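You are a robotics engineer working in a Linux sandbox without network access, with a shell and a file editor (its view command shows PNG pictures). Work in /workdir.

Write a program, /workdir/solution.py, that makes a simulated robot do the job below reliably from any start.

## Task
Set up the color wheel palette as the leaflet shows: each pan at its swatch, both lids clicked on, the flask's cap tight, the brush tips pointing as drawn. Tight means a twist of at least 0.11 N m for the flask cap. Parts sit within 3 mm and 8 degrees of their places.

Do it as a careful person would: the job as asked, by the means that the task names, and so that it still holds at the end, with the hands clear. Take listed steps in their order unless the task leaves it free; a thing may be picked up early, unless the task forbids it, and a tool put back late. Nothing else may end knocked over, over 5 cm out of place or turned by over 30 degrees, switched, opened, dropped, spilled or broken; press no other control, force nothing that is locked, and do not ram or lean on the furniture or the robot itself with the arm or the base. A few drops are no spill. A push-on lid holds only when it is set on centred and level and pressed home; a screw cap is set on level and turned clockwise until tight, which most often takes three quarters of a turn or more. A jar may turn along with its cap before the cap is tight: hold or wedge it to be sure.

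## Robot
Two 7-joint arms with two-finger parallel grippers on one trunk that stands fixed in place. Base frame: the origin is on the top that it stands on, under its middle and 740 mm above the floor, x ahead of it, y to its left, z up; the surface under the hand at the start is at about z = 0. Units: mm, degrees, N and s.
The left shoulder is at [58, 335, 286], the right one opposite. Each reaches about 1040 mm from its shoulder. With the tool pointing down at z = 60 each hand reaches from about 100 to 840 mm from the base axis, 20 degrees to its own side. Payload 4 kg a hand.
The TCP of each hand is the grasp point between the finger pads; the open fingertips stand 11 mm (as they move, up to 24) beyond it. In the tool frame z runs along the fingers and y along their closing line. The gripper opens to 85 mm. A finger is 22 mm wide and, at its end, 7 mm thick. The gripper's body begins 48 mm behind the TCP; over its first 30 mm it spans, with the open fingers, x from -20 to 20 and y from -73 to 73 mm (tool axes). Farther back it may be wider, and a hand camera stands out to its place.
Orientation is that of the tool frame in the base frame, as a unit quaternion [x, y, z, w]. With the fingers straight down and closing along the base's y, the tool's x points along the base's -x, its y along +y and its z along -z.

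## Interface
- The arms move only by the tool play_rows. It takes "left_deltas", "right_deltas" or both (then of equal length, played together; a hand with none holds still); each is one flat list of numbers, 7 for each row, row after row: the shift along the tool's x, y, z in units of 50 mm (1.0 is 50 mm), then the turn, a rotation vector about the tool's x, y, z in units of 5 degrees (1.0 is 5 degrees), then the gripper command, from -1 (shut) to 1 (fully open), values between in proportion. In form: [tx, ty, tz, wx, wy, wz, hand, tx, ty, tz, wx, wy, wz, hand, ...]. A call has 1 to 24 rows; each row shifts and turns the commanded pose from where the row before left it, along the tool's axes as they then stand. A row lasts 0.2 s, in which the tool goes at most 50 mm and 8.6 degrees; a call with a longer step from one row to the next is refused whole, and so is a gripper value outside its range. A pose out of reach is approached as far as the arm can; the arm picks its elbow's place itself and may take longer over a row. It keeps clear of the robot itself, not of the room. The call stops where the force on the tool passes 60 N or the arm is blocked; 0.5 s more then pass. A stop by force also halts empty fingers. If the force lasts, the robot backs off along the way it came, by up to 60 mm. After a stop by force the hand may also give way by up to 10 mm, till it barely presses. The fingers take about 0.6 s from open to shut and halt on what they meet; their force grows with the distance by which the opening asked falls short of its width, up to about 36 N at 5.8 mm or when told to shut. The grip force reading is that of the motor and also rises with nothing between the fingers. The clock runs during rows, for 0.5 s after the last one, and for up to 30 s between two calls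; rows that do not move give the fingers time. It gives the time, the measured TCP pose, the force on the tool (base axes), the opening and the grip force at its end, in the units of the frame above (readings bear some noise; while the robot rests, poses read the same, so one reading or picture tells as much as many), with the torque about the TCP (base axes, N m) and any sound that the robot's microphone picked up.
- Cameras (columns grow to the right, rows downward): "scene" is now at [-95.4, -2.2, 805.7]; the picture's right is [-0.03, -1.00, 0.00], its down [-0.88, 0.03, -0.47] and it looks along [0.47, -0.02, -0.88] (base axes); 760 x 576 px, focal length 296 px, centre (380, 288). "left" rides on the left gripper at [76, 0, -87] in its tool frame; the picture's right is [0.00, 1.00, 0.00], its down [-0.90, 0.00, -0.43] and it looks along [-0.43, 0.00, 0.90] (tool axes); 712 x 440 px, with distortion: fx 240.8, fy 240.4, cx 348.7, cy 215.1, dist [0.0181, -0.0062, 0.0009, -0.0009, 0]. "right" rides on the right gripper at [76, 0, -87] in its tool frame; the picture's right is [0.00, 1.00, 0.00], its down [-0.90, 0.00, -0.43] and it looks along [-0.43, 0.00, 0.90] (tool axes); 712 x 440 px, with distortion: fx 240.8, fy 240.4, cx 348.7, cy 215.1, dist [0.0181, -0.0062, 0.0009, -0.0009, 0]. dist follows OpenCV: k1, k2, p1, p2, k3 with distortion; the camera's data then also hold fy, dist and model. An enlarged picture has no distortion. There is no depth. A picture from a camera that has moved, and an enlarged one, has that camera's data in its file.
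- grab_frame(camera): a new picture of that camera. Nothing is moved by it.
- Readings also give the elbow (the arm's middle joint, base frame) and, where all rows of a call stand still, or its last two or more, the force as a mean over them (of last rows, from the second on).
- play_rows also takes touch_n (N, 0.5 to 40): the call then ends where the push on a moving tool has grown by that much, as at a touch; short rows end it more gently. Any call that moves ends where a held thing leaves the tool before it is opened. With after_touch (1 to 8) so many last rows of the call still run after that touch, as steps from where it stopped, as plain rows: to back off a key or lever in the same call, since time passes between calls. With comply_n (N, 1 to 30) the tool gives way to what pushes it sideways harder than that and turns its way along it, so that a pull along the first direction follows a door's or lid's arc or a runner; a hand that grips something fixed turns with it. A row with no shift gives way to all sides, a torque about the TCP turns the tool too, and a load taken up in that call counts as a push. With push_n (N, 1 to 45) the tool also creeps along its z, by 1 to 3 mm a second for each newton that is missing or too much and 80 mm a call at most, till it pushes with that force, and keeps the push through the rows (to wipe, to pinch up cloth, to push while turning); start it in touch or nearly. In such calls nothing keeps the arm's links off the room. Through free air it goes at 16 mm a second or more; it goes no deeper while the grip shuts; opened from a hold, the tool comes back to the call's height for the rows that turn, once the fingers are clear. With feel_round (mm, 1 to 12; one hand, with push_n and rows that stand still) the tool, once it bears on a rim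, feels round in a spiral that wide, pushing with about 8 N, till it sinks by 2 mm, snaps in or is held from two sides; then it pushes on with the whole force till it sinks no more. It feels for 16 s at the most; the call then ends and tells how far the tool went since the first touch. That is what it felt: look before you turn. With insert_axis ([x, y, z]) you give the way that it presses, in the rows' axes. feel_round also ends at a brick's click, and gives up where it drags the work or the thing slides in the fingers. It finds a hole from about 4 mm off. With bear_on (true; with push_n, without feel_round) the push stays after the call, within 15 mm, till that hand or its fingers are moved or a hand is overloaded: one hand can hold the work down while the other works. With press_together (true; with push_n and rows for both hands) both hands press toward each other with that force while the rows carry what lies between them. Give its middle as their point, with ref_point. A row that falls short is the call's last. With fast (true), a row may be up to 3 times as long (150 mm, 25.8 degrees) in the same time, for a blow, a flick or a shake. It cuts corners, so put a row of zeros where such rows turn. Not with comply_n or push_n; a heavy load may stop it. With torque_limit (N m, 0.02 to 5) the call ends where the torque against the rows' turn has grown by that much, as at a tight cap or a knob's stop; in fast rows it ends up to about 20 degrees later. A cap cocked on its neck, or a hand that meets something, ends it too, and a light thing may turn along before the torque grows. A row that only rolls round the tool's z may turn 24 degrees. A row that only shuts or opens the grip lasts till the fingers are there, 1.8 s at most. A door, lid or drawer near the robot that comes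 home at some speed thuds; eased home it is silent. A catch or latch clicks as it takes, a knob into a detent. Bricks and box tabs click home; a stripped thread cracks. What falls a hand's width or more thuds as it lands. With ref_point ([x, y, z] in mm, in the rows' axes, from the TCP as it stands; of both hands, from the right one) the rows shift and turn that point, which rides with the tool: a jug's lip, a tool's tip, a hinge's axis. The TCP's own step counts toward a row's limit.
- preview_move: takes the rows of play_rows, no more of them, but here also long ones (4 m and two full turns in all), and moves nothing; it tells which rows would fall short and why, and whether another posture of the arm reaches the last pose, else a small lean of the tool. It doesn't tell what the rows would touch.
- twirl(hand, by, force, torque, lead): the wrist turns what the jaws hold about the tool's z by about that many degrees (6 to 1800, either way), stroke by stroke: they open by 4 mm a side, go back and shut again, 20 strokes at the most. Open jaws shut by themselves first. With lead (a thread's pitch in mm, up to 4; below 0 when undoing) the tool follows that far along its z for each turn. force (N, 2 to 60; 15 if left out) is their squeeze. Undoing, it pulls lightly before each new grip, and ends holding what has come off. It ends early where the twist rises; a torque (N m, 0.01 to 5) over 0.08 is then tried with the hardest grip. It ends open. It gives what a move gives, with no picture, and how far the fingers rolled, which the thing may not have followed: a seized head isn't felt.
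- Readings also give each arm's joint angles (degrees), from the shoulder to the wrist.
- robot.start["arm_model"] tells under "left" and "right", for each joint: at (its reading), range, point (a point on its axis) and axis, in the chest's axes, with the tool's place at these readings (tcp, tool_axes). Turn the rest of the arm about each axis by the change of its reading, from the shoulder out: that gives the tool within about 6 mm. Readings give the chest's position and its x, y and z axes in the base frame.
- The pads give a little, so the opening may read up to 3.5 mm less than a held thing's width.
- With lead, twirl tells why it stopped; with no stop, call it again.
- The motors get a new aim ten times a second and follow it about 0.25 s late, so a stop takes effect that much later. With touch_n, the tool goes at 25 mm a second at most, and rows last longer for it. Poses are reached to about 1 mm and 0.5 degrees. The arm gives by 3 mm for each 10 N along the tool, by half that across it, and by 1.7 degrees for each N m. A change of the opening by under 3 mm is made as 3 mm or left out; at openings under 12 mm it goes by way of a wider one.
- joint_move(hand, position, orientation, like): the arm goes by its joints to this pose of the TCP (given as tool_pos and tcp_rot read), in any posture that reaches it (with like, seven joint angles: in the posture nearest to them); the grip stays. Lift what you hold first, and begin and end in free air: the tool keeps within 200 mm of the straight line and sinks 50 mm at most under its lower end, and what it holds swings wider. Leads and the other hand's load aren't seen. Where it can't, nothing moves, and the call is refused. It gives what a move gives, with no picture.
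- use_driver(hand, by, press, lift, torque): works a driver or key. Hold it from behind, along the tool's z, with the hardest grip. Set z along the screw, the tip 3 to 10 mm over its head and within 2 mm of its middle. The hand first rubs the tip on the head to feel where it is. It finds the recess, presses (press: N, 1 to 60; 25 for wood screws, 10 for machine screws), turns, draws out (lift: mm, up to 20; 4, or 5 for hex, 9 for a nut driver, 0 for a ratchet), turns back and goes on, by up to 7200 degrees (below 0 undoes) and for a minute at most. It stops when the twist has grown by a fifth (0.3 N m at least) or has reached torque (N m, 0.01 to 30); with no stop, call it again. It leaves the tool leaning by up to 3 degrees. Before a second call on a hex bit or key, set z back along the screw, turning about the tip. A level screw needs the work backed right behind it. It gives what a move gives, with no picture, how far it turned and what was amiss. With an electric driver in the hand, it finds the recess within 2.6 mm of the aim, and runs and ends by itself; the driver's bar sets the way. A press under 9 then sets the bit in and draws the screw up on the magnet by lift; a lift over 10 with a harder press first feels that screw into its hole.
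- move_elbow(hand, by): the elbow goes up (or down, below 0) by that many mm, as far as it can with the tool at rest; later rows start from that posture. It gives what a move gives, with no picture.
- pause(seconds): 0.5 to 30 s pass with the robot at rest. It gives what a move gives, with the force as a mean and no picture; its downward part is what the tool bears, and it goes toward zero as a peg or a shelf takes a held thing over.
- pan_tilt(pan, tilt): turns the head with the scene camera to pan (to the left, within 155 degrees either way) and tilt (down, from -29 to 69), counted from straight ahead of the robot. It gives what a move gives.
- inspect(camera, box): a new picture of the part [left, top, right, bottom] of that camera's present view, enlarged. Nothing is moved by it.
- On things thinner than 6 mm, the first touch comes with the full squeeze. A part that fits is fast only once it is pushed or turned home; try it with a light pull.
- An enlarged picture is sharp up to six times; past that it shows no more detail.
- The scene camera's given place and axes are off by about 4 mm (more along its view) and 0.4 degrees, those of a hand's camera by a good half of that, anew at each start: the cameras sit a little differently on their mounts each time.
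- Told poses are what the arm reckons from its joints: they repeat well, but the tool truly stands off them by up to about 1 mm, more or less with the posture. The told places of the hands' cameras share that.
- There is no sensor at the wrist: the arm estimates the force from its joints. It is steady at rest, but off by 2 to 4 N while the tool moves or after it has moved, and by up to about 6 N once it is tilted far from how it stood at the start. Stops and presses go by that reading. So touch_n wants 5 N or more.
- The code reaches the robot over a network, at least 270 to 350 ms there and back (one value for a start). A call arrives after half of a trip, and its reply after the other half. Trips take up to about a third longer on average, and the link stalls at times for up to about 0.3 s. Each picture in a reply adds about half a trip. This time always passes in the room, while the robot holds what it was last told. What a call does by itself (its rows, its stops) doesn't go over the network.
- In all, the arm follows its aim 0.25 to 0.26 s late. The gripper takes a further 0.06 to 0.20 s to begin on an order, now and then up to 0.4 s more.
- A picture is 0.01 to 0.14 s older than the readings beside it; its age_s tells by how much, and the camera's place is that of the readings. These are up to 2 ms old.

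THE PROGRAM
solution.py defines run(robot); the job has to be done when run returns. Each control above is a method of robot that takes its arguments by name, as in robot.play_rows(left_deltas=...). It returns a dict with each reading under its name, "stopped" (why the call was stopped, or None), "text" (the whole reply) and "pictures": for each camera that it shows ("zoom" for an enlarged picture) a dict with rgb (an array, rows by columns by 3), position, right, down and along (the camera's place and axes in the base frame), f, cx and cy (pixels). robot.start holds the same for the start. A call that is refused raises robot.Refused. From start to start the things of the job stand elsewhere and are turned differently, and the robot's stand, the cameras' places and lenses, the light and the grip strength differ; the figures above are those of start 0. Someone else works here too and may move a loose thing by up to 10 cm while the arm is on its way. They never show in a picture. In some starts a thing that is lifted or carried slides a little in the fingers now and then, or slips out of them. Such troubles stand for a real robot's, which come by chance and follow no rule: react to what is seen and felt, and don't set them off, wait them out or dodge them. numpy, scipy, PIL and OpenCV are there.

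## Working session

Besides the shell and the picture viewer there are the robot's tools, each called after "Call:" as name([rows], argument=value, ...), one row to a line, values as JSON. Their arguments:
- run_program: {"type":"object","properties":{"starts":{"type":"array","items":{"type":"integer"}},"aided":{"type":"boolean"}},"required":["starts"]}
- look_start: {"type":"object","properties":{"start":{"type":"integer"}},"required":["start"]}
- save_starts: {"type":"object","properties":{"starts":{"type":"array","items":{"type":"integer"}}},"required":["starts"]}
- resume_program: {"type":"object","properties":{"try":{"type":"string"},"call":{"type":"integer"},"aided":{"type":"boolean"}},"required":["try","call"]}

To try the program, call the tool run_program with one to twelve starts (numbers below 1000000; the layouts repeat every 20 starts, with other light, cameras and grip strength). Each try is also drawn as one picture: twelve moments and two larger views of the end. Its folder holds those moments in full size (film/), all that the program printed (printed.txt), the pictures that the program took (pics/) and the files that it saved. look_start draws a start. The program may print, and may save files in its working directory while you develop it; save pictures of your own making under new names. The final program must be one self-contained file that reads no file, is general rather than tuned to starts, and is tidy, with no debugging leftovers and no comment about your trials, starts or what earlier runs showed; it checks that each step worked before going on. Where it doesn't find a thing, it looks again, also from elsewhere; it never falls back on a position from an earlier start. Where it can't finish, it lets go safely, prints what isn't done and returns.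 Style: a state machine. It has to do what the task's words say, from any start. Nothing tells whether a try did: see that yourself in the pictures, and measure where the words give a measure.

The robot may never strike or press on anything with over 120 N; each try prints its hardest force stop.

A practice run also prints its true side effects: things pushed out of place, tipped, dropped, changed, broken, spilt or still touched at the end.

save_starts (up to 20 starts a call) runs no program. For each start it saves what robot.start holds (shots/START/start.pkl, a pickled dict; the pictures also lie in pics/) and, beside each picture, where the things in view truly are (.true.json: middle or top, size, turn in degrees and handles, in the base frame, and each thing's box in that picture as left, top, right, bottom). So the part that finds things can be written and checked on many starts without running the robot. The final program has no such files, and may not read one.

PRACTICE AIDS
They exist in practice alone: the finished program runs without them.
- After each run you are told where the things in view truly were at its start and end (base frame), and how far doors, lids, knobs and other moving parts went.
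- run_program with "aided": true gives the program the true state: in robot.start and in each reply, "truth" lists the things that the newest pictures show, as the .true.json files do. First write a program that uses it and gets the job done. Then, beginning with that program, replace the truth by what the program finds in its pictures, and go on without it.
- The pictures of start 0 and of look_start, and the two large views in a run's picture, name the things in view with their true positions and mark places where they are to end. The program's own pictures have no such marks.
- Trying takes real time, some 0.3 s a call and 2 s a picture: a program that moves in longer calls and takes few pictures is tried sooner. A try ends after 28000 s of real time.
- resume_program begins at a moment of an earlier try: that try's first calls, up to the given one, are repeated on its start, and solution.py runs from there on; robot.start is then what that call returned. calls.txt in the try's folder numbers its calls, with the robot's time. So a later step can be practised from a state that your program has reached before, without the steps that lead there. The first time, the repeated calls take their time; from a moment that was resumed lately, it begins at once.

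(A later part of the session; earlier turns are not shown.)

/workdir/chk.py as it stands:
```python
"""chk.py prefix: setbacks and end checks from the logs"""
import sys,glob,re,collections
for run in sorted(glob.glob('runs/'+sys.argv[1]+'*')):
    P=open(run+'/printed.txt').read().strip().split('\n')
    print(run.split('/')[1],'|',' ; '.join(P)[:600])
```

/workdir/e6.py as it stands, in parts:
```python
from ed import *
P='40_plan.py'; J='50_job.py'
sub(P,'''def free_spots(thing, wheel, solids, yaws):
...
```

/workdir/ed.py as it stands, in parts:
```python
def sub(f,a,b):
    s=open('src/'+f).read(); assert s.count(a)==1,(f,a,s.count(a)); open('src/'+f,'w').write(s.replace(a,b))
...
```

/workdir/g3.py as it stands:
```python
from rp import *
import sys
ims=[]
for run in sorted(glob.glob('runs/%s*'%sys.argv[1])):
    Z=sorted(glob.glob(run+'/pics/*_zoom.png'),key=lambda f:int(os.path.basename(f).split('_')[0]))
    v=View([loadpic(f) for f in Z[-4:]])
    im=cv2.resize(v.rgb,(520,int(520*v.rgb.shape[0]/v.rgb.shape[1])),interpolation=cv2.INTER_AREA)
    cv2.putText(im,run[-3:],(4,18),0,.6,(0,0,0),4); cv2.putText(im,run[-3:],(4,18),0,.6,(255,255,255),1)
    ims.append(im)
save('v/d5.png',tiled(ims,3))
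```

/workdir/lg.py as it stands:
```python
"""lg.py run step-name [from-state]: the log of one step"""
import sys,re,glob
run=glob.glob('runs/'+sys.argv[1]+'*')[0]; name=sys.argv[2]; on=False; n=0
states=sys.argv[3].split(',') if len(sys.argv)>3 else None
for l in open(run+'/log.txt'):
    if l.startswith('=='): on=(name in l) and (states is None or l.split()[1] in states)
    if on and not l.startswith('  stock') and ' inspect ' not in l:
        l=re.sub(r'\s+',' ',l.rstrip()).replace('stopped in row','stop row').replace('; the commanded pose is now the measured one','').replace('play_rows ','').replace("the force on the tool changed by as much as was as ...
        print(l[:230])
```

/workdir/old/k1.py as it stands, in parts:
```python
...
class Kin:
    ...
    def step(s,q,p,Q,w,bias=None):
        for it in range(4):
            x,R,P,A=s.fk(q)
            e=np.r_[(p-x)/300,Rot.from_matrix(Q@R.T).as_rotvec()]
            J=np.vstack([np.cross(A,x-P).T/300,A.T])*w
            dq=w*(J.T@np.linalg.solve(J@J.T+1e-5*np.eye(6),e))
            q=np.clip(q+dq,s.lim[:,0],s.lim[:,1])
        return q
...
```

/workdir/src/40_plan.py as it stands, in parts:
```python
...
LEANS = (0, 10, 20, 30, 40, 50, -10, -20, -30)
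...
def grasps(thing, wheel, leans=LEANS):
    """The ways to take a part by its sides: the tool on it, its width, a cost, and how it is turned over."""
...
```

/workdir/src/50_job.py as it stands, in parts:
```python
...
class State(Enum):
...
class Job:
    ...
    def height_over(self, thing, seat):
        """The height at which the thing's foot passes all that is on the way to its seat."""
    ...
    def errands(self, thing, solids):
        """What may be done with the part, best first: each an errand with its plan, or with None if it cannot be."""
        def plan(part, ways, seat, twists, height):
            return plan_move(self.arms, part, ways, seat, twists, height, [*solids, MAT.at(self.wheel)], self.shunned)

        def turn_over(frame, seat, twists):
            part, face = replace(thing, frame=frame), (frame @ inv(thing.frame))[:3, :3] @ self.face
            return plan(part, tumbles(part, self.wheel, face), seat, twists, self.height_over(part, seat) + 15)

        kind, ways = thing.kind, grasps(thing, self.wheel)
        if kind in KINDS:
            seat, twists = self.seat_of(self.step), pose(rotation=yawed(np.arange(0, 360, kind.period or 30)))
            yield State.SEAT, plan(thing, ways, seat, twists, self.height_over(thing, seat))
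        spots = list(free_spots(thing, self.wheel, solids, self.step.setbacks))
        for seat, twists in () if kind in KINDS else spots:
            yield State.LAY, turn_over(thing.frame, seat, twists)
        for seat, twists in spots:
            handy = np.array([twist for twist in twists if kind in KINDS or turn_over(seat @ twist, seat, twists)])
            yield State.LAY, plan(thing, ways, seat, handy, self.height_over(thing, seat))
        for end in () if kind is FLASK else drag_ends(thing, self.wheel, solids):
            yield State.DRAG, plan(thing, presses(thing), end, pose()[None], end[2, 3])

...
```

```bash
cd /workdir; python chk.py 029_; python g3.py 029_; python lg.py 029_start166 "ochre pan" | cut -c1-190 | grep -v "^ #" | head -70; python lg.py 029_start166 "green brush" | cut -c1-190 | head -30
```

```text
029_start154 | The palette is set up.
029_start155 | The palette is set up.
029_start156 | The palette is set up.
029_start157 | The palette is set up.
029_start158 | The palette is set up.
029_start159 | The palette is set up.
029_start166 | ochre pan, seat: it has slid too far in the fingers ; ochre pan, seat: it has slid too far in the fingers ; lemon pan, grasp: it is not where it was seen ; green brush, approach: no hand can get at it ; The palette is set up.
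029_start169 | left cup, grasp: it is not where it was seen ; The palette is set up.
029_start186 | rose pan, grasp: it is not where it was seen ; The palette is set up.
029_start189 | The palette is set up.
029_start206 | The palette is set up.
029_start209 | The palette is set up.
== APPROACH ochre pan (real 180 cpu 26)
 plan SEAT left pan [208.57 334.82 6.03] yaw 179.0 tilt 0.0 agr 1.00 odd 0.11 lean 20 w 20/34 spin -29 h 50 q [-53. 35. -75. 123. 28. 70. 141.]
 plan SEAT left pan [206.12 333.68 4.8 ] yaw 169.4 tilt 18.5 agr 0.97 odd 0.11 lean 40 w 20/34 spin -20 h 50 q [-30. 23. -49. 123. 17. 65. 159.]
== GRASP ochre pan (real 192 cpu 27)
 near [206.18 333.13 5.26] yaw 169.7 tilt 15.7 agr 0.99 odd 0.17 moved [ 0.1 -0.6 0.5] 2.9
== CARRY ochre pan (real 198 cpu 27)
== SEAT ochre pan (real 203 cpu 27)
 held [-7.16 -1.26 32.26] dr [ 0.1 -2.6 -0.2] d [-0.27 -1.26 -0.08] agr 0.90
 wheel [340.31 72.21 23.64] yaw -0.2 tilt 0.0 agr 0.56
 wheel [343.62 73.14 21.32] yaw -0.3 tilt 0.1 agr 0.38
 wheel [343.65 73.38 22.18] yaw -0.6 tilt 0.1 agr 0.34
 wheel [342.13 74.06 22.61] yaw -0.0 tilt 0.0 agr 0.37
 wheel [340.49 74.02 23.12] yaw -1.2 tilt 0.0 agr 0.60
 wheel [339.5 72.53 23.4 ] yaw -0.4 tilt 0.1 agr 0.94
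 wheel [339.49 72.52 23.4 ] yaw -0.4 tilt 0.1 agr 0.94
 wheel [339.48 72.5 23.41] yaw -0.4 tilt 0.1 agr 0.94
 wheel [339.48 72.49 23.41] yaw -0.4 tilt 0.1 agr 0.94
 wheel [339.45 71.58 23.83] yaw 0.1 tilt 0.1 agr 0.71
 wheel [340.77 68.8 21.64] yaw 0.0 tilt 0.1 agr 0.37
 wheel [341.7 70.42 22.36] yaw -0.7 tilt 0.1 agr 0.21
 wheel [343.37 72.93 21.43] yaw -0.2 tilt 0.1 agr 0.37
 off seat [-0.84 1.54 25.98] r[-0.1 2.3 0.2]
!! SETBACK SEAT it has slid too far in the fingers
== RECOVER ochre pan (real 206 cpu 28)
== SEARCH ochre pan (real 217 cpu 28)
== CHOOSE ochre pan (real 226 cpu 30)
== APPROACH ochre pan (real 226 cpu 30)
 plan SEAT left pan [204.15 333.09 4.69] yaw 169.8 tilt 19.6 agr 0.99 odd 0.12 lean 40 w 20/34 spin -20 h 50 q [-31. 22. -51. 125. 17. 64. 158.]
 plan SEAT left pan [204.15 333.09 4.69] yaw 169.8 tilt 19.6 agr 0.94 odd 0.13 lean 40 w 20/34 spin -20 h 50 q [-31. 22. -51. 125. 17. 64. 158.]
== GRASP ochre pan (real 231 cpu 31)
 near [205.51 332.61 5.13] yaw 169.9 tilt 18.4 agr 0.96 odd 0.17 moved [ 1.4 -0.5 0.4] 1.3
== CARRY ochre pan (real 238 cpu 31)
== SEAT ochre pan (real 245 cpu 31)
 held [-7.31 -1.29 31.34] dr [ 0.1 -5. -0.1] d [-0.26 -1.29 -0.18] agr 0.93
 wheel [339.56 72.44 23.18] yaw -0.4 tilt 0.1 agr 0.90
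 off seat [-1.85 0.26 27.03] r[-0. 5.3 0.5]
!! SETBACK SEAT it has slid too far in the fingers
== RECOVER ochre pan (real 246 cpu 32)
== SEARCH ochre pan (real 258 cpu 32)
== CHOOSE ochre pan (real 274 cpu 33)
== APPROACH ochre pan (real 274 cpu 33)
 plan SEAT left pan [206.36 333.11 5.28] yaw 170.6 tilt 20.2 agr 0.98 odd 0.07 lean 40 w 20/34 spin -21 h 50 q [-32. 21. -51. 125. 17. 63. 158.]
 plan SEAT left pan [206.36 333.11 5.28] yaw 170.6 tilt 20.2 agr 0.94 odd 0.09 lean 40 w 20/34 spin -21 h 50 q [-32. 21. -51. 125. 17. 63. 158.]
== GRASP ochre pan (real 285 cpu 34)
 near [205.67 330.56 5.12] yaw 170.6 tilt 17.6 agr 1.00 odd 0.16 moved [-0.7 -2.5 -0.2] 2.6
== CARRY ochre pan (real 291 cpu 34)
== SEAT ochre pan (real 296 cpu 34)
 held [-6.38 -1.36 33.59] dr [ 0.2 -0.6 -0.3] d [ 0.16 -1.36 0.11] agr 0.96
 wheel [339.35 72.44 23.29] yaw -0.4 tilt 0.1 agr 0.94
 off seat [ 0.98 2.59 25.92] r[-0.1 0.4 0.1]
 held [-6.4 -1.37 33.58] dr [ 0.3 -0.5 -0.3] d [ 0.13 -1.37 0.09] agr 1.00
 wheel [339.19 72.38 23.2 ] yaw -0.4 tilt 0.1 agr 0.92
 off seat [ 0.01 -0.07 7.14] r[ 0.3 -0. -0.3]
 down [-0.58 -0.01 1.76] r[-0.1 -0.1 -0.4]
 down [-0.58 -0.01 1.76] r[-0.1 -0.1 -0.4]
== RELEASE ochre pan (real 303 cpu 34)
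== VERIFY ochre pan (real 304 cpu 34)
 wheel [339.36 72.67 23.46] yaw -0.4 tilt 0.0 agr 0.95
 sits ochre pan True [ 0.51 -0.37 -0.3 ] yaw 0.1 tilt 0.0 agr 1.00 unlike 0.20
== CHOOSE ochre pan (real 306 cpu 34)
== APPROACH green brush (real 820 cpu 74)
!! SETBACK APPROACH no hand can get at it
== RECOVER green brush (real 835 cpu 88)
 #487 r n2 p[339.6, 74.4, 162.4] F[0.9, -2.0, -0.2] w42.0 t975
 #488 r n1 p[339.7, 74.3, 161.9] F[0.8, -2.0, -0.2] w85.3 t977
== SEARCH green brush (real 840 cpu 88)
 #489 joint_move r n0 p[375.1, -250.0, 220.1] F[0.0, 1.0, -0.7] w85.3 t982
== CHOOSE green brush (real 846 cpu 90)
== APPROACH green brush (real 846 cpu 90)
 #494 joint_move r n0 p[485.0, -185.7, 163.7] F[-1.5, -1.2, 0.1] w85.3 t992
 plan SEAT right brush [ 484.81 -185.98 18.11] yaw -90.0 tilt 0.0 agr 1.00 odd 0.05 lean -0 w 10/24 spin 90 h 65 q [-19. 45. -65. 97. 44. 68. 32.]
 plan SEAT right brush [ 484.81 -185.98 18.11] yaw -90.0 tilt 0.0 agr 1.00 odd 0.05 lean -0 w 10/24 spin 90 h 65 q [-19. 45. -65. 97. 44. 68. 32.]
== GRASP green brush (real 850 cpu 91)
 #496 r n5 p[483.6, -185.3, 65.4] F[0.3, -1.1, 0.3] w23.5 t996
 near [ 485.24 -185.67 18.27] yaw -90.0 tilt 0.0 agr 1.00 odd 0.14 moved [0.4 0.3 0.2] 0.1
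 #498 r n1 p[484.2, -184.2, 56.3] F[1.5, -1.9, 1.5] w23.5 t997
 #499 r n6 {'touch_n': 7.0} p[485.0, -184.8, 34.7] F[0.4, -0.5, 0.2] w23.5 t999
 #500 r n1 p[484.7, -185.0, 38.2] F[0.9, -0.5, -0.5] w23.5 t1000
 #501 r n1 p[484.7, -184.9, 38.0] F[0.9, -0.5, -0.5] w9.7 t1002
== CARRY green brush (real 854 cpu 92)
 #502 r n4 p[484.3, -184.7, 84.2] F[0.0, -1.8, -0.8] w9.7 t1004
 #503 r n20 p[309.2, -97.6, 83.2] F[-0.1, -0.8, -0.3] w9.7 t1008
== SEAT green brush (real 858 cpu 92)
 held [-0.36 -0.49 19.93] dr [-0. -0.4 -0. ] d [-0.85 -0.49 -0. ] agr 0.96
 wheel [340.01 71.93 23.03] yaw -0.0 tilt 0.1 agr 0.97
 off seat [-0.02 0.8 33.19] r[-0.1 -0.2 0.1]
 #505 r n1 p[308.9, -97.8, 62.4] F[1.2, -1.4, 0.9] w9.7 t1010
 #506 r n3 p[309.6, -98.9, 58.0] F[-0.2, -0.8, 0.5] w9.7 t1012
 held [-0.37 -0.49 19.91] dr [-0. -0.4 -0. ] d [-0.86 -0.49 -0.02] agr 1.00
 wheel [340.57 72.34 22.8 ] yaw -0.1 tilt 0.1 agr 1.00
```

View /workdir/v/d5.png

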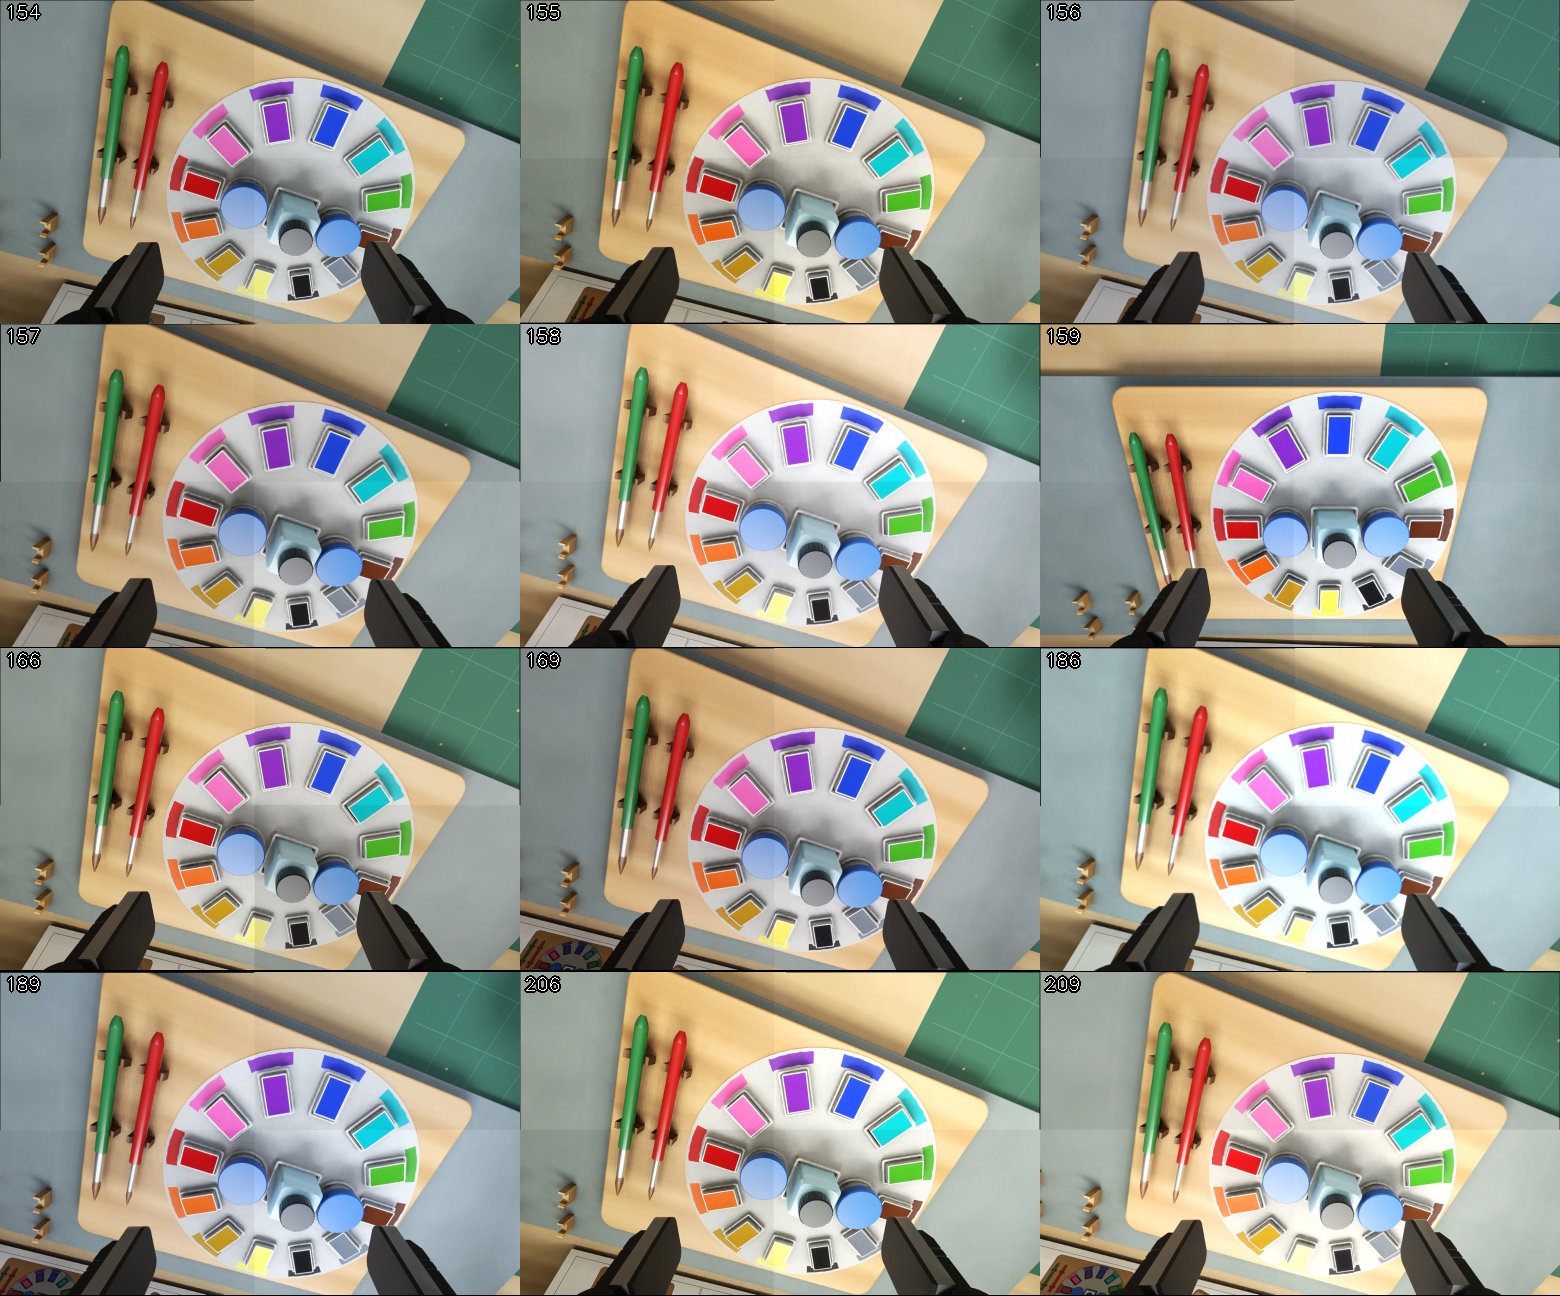

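```bash
cd /workdir && rm -rf src_029 && cp -r src src_029 && cat > e_.py <<'EOF'
from ed import *
sub('50_job.py','''            yield State.SEAT, plan(thing, ways, seat, twists, self.height_over(thing, seat))
''','''            wary = self.step.setbacks % 4 > 1    # by turns, setbacks rule out a tool that leans far at the seat
            allowed = grasps(thing, self.wheel, LEANS[:3]) if wary else ways
            yield State.SEAT, plan(thing, allowed, seat, twists, self.height_over(thing, seat))
''')
EOF
python e_.py && awk 'length>120' src/*.py; cat > inj4.py <<'EOF'


_leaflet = leaflet
def leaflet():
    steps = _leaflet()
    for s in steps: s.setbacks = 2
    return steps
EOF
./mk.sh dev.py inj4.py; cat inj.py | head -60
```

```text
# ================= dev: deliberate drops (never part of the final file)
_DROPPED = {}; _RNG = [None]
_carry = Job.carry
def _dropping_carry(self):
    arm, plan = self.arm, self.plan
    if _RNG[0] is None: _RNG[0] = np.random.default_rng(int(abs(arm.robot.start['left_tool_pos'][0] * 10)))
    rng = _RNG[0]
    if self.step.name in _DROPPED or rng.random() > (0.45 if self.step.kind is PAN else 0.3 if self.step.kind is FLASK else 0.6):
        _DROPPED[self.step.name] = 0
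        return _carry(self)
    _DROPPED[self.step.name] = 1
    L('== CARRY-DROP', self.step.name)
    arm.lift(plan.height - self.thing.frame[2, 3], step=12)
    arm.line(shifted(arm.aim, detour(self.thing.middle)))
    goal = self.over_seat(plan.height - self.seat_of(self.step)[2, 3])
    count = int(max(norm((goal - arm.aim)[:3, 3]) / 25, abs(plan.spin) / 7)) + 2
    frames = between(arm.aim, goal, np.arange(1, count + 1) / count, plan.spin)
    at = min(int(rng.integers(0, count)), 20); frames = frames[:at + 3]
    steps = inv([arm.aim, *frames[:-1]]) @ frames
    rows = np.column_stack([steps[:, :3, 3] / 50, turn_of(steps[:, :3, :3]) / 5, np.where(np.arange(len(frames)) >= at, 2 * (plan.width + 16) / WIDE_OPEN - 1, -1)])
    arm.reply = arm.robot.play_rows(**{f"{arm.side}_deltas": rows.ravel().tolist()})
    arm.aim, arm.holds, arm.opening = arm.tool, None, plan.width + 16
    L('  DROP', self.step.name, 'at row', at, 'of', count, 'near', frames[at][:3, 3].round(), 'height', plan.height)
    raise Setback('dropped on purpose')
Job.carry = _dropping_carry
```

Call:
run_program(starts=[226,229,164,163], aided=true)

```text
start 226: the program ran to its end; ended at 916 s after 486 calls; force stops 0; side effects: none; picture: runs/030_start226/film.png
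truly, at the start (base frame, mm): lemon whole pan middle [302.0, 297.0, 12.0], turned 4.0 degrees; ochre whole pan middle [205.0, 334.0, 11.0], turned 169.0 degrees; orange whole pan middle [426.0, 297.0, 12.0], turned -3.0 degrees; scarlet whole pan middle [417.0, 228.0, 12.0], turned 174.0 degrees; rose whole pan middle [364.0, 245.0, 12.0], turned 0.0 degrees; violet whole pan middle [302.0, 349.0, 12.0], turned -6.0 degrees; ultramarine whole pan middle [364.0, 297.0, 12.0], turned 0.0 degrees; turquoise whole pan middle [240.0, 245.0, 12.0], turned 5.0 degrees; sap green whole pan middle [302.0, 245.0, 12.0], turned 0.0 degrees; umber whole pan middle [228.0, 416.0, 6.0], turned 93.0 degrees; gray whole pan middle [441.0, 349.0, 12.0], turned -69.0 degrees; black whole pan middle [364.0, 349.0, 12.0], turned 2.0 degrees; dipper cup middle [290.0, -344.0, 12.0], turned -174.0 degrees; dipper cup middle [103.0, -237.0, 12.0], turned -110.0 degrees; square water flask middle [383.0, -170.0, 33.0], turned -87.0 degrees; red travel brush middle [445.0, -203.0, 23.0], turned -157.0 degrees
truly, at the end (base frame, mm): lemon whole pan middle [428.0, 73.0, 29.0], turned 0.0 degrees; ochre whole pan middle [417.0, 29.0, 29.0], turned 150.0 degrees; orange whole pan middle [383.0, -3.0, 29.0], turned -60.0 degrees; scarlet whole pan middle [340.0, -15.0, 29.0], turned 90.0 degrees; rose whole pan middle [296.0, -4.0, 29.0], turned 60.0 degrees; violet whole pan middle [264.0, 29.0, 29.0], turned 30.0 degrees; ultramarine whole pan middle [252.0, 73.0, 29.0], turned 0.0 degrees; turquoise whole pan middle [264.0, 118.0, 29.0], turned -30.0 degrees; sap green whole pan middle [296.0, 149.0, 29.0], turned -60.0 degrees; umber whole pan middle [340.0, 162.0, 29.0], turned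 90.0 degrees; gray whole pan middle [384.0, 149.0, 29.0], turned -120.0 degrees; black whole pan middle [417.0, 117.0, 29.0], turned 30.0 degrees; dipper cup middle [340.0, 26.0, 35.0], turned -145.0 degrees; dipper cup middle [340.0, 120.0, 35.0], turned -126.0 degrees; square water flask middle [340.0, 73.0, 50.0], turned -89.0 degrees; red travel brush middle [329.0, -68.0, 35.0], turned 70.0 degrees
ochre pan, lay: it is laid aside
left cup, lay: it is laid aside
The palette is set up.

start 229: the program ran to its end; ended at 936 s after 473 calls; force stops 0; side effects: none; picture: runs/030_start229/film.png
truly, at the start (base frame, mm): lemon whole pan middle [302.0, 347.0, 12.0], turned 4.0 degrees; ochre whole pan middle [204.0, 347.0, 11.0], turned 57.0 degrees; orange whole pan middle [426.0, 347.0, 12.0], turned -3.0 degrees; scarlet whole pan middle [426.0, 295.0, 12.0], turned -6.0 degrees; rose whole pan middle [364.0, 295.0, 12.0], turned 0.0 degrees; violet whole pan middle [302.0, 399.0, 12.0], turned -6.0 degrees; ultramarine whole pan middle [364.0, 347.0, 12.0], turned 0.0 degrees; turquoise whole pan middle [240.0, 295.0, 12.0], turned 5.0 degrees; sap green whole pan middle [302.0, 295.0, 12.0], turned 0.0 degrees; umber whole pan middle [233.0, 422.0, 12.0], turned -5.0 degrees; gray whole pan middle [426.0, 399.0, 12.0], turned 1.0 degrees; black whole pan middle [364.0, 399.0, 12.0], turned 2.0 degrees; dipper cup middle [140.0, -131.0, 12.0], turned -153.0 degrees; dipper cup middle [117.0, -202.0, 12.0], turned -147.0 degrees; square water flask middle [383.0, -120.0, 33.0], turned -87.0 degrees; red travel brush middle [445.0, -153.0, 23.0], turned -162.0 degrees
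truly, at the end (base frame, mm): lemon whole pan middle [428.0, 123.0, 29.0], turned 0.0 degrees; ochre whole pan middle [417.0, 79.0, 29.0], turned -30.0 degrees; orange whole pan middle [384.0, 47.0, 29.0], turned -60.0 degrees; scarlet whole pan middle [341.0, 35.0, 29.0], turned 90.0 degrees; rose whole pan middle [296.0, 46.0, 29.0], turned 60.0 degrees; violet whole pan middle [264.0, 79.0, 29.0], turned 30.0 degrees; ultramarine whole pan middle [252.0, 123.0, 29.0], turned 0.0 degrees; turquoise whole pan middle [264.0, 167.0, 29.0], turned -31.0 degrees; sap green whole pan middle [296.0, 200.0, 29.0], turned -61.0 degrees; umber whole pan middle [340.0, 211.0, 29.0], turned 90.0 degrees; gray whole pan middle [385.0, 200.0, 29.0], turned 60.0 degrees; black whole pan middle [416.0, 168.0, 29.0], turned 30.0 degrees; dipper cup middle [340.0, 169.0, 35.0], turned -135.0 degrees; dipper cup middle [341.0, 77.0, 35.0], turned -163.0 degrees; square water flask middle [340.0, 123.0, 50.0], turned -89.0 degrees; red travel brush middle [328.0, -18.0, 35.0], turned 68.0 degrees
ochre pan, lay: it is laid aside
The palette is set up.

start 164: the program ran to its end; ended at 907 s after 466 calls; force stops 0; side effects: none; picture: runs/030_start164/film.png
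truly, at the start (base frame, mm): lemon whole pan middle [302.0, 247.0, 12.0], turned 4.0 degrees; ochre whole pan middle [240.0, 247.0, 12.0], turned 3.0 degrees; orange whole pan middle [426.0, 247.0, 12.0], turned -3.0 degrees; scarlet whole pan middle [426.0, 195.0, 12.0], turned -6.0 degrees; rose whole pan middle [364.0, 195.0, 12.0], turned 0.0 degrees; violet whole pan middle [313.0, 299.0, 12.0], turned -177.0 degrees; ultramarine whole pan middle [379.0, 248.0, 12.0], turned -55.0 degrees; turquoise whole pan middle [240.0, 195.0, 12.0], turned 5.0 degrees; sap green whole pan middle [302.0, 195.0, 12.0], turned 0.0 degrees; umber whole pan middle [255.0, 337.0, 9.0], turned 178.0 degrees; gray whole pan middle [426.0, 299.0, 12.0], turned 1.0 degrees; black whole pan middle [377.0, 298.0, 12.0], turned -64.0 degrees; dipper cup middle [240.0, -220.0, 18.0], turned -90.0 degrees; dipper cup middle [201.0, -279.0, 17.0], turned 67.0 degrees; square water flask middle [383.0, -220.0, 33.0], turned -87.0 degrees; red travel brush middle [445.0, -253.0, 23.0], turned -161.0 degrees
truly, at the end (base frame, mm): lemon whole pan middle [427.0, 23.0, 29.0], turned 0.0 degrees; ochre whole pan middle [416.0, -21.0, 29.0], turned -30.0 degrees; orange whole pan middle [385.0, -53.0, 29.0], turned -60.0 degrees; scarlet whole pan middle [340.0, -65.0, 29.0], turned 90.0 degrees; rose whole pan middle [296.0, -53.0, 29.0], turned 59.0 degrees; violet whole pan middle [265.0, -21.0, 29.0], turned -150.0 degrees; ultramarine whole pan middle [253.0, 23.0, 29.0], turned 0.0 degrees; turquoise whole pan middle [264.0, 67.0, 29.0], turned -30.0 degrees; sap green whole pan middle [296.0, 100.0, 29.0], turned -60.0 degrees; umber whole pan middle [339.0, 111.0, 29.0],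 turned 90.0 degrees; gray whole pan middle [383.0, 99.0, 29.0], turned 60.0 degrees; black whole pan middle [416.0, 66.0, 29.0], turned -150.0 degrees; dipper cup middle [339.0, 69.0, 35.0], turned -151.0 degrees; dipper cup middle [340.0, -23.0, 35.0], turned 35.0 degrees; square water flask middle [340.0, 23.0, 50.0], turned -90.0 degrees; red travel brush middle [329.0, -118.0, 35.0], turned 49.0 degrees
right cup, lay: it is laid aside
The palette is set up.

start 163: the program ran to its end; ended at 937 s after 486 calls; force stops 0; side effects: none; picture: runs/030_start163/film.png
truly, at the start (base frame, mm): lemon whole pan middle [250.0, 317.0, 12.0], turned 159.0 degrees; ochre whole pan middle [190.0, 297.0, 12.0], turned 3.0 degrees; orange whole pan middle [407.0, 302.0, 12.0], turned 17.0 degrees; scarlet whole pan middle [389.0, 248.0, 12.0], turned -32.0 degrees; rose whole pan middle [314.0, 245.0, 12.0], turned 0.0 degrees; violet whole pan middle [260.0, 387.0, 10.0], turned 40.0 degrees; ultramarine whole pan middle [314.0, 297.0, 12.0], turned 0.0 degrees; turquoise whole pan middle [190.0, 245.0, 12.0], turned 5.0 degrees; sap green whole pan middle [252.0, 245.0, 12.0], turned 0.0 degrees; umber whole pan middle [190.0, 349.0, 12.0], turned 4.0 degrees; gray whole pan middle [376.0, 349.0, 12.0], turned 1.0 degrees; black whole pan middle [314.0, 349.0, 12.0], turned 2.0 degrees; dipper cup middle [97.0, -167.0, 12.0], turned -128.0 degrees; dipper cup middle [94.0, -245.0, 12.0], turned 176.0 degrees; square water flask middle [333.0, -170.0, 33.0], turned -87.0 degrees; red travel brush middle [395.0, -203.0, 23.0], turned -160.0 degrees
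truly, at the end (base frame, mm): lemon whole pan middle [378.0, 73.0, 29.0], turned 180.0 degrees; ochre whole pan middle [366.0, 28.0, 29.0], turned -30.0 degrees; orange whole pan middle [334.0, -3.0, 29.0], turned -61.0 degrees; scarlet whole pan middle [290.0, -15.0, 29.0], turned -90.0 degrees; rose whole pan middle [246.0, -3.0, 29.0], turned 60.0 degrees; violet whole pan middle [213.0, 29.0, 29.0], turned 30.0 degrees; ultramarine whole pan middle [201.0, 73.0, 29.0], turned 1.0 degrees; turquoise whole pan middle [214.0, 117.0, 29.0], turned -30.0 degrees; sap green whole pan middle [246.0, 149.0, 29.0], turned -61.0 degrees; umber whole pan middle [291.0, 162.0, 29.0], turned -90.0 degrees; gray whole pan middle [334.0, 149.0, 29.0], turned 60.0 degrees; black whole pan middle [367.0, 117.0, 29.0], turned 30.0 degrees; dipper cup middle [290.0, 119.0, 35.0], turned -150.0 degrees; dipper cup middle [289.0, 27.0, 35.0], turned -163.0 degrees; square water flask middle [290.0, 73.0, 50.0], turned -90.0 degrees; red travel brush middle [279.0, -68.0, 35.0], turned 46.0 degrees
right cup, lay: it is laid aside
The palette is set up.
```

```bash
cd /workdir && grep -n "wary" src/50_job.py && rm -rf src_030 && cp -r src src_030 && ./mk.sh dev.py && tail -3 solution.py | cut -c1-150 && grep -c "_leaflet" solution.py; ls runs | tail -5
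```

```text
166:            wary = self.step.setbacks % 4 > 1    # by turns, setbacks rule out a tool that leans far at the seat
167:            allowed = grasps(thing, self.wheel, LEANS[:3]) if wary else ways
def run(robot):
    try: _run(_R(robot))
    finally: _pickle.dump(_REC, open('rec.pkl', 'wb')); L('END real %.0f cpu %.0f' % (_time.time() - _T0, _time.process_time()))
0
029_start209
030_start163
030_start164
030_start226
030_start229
```

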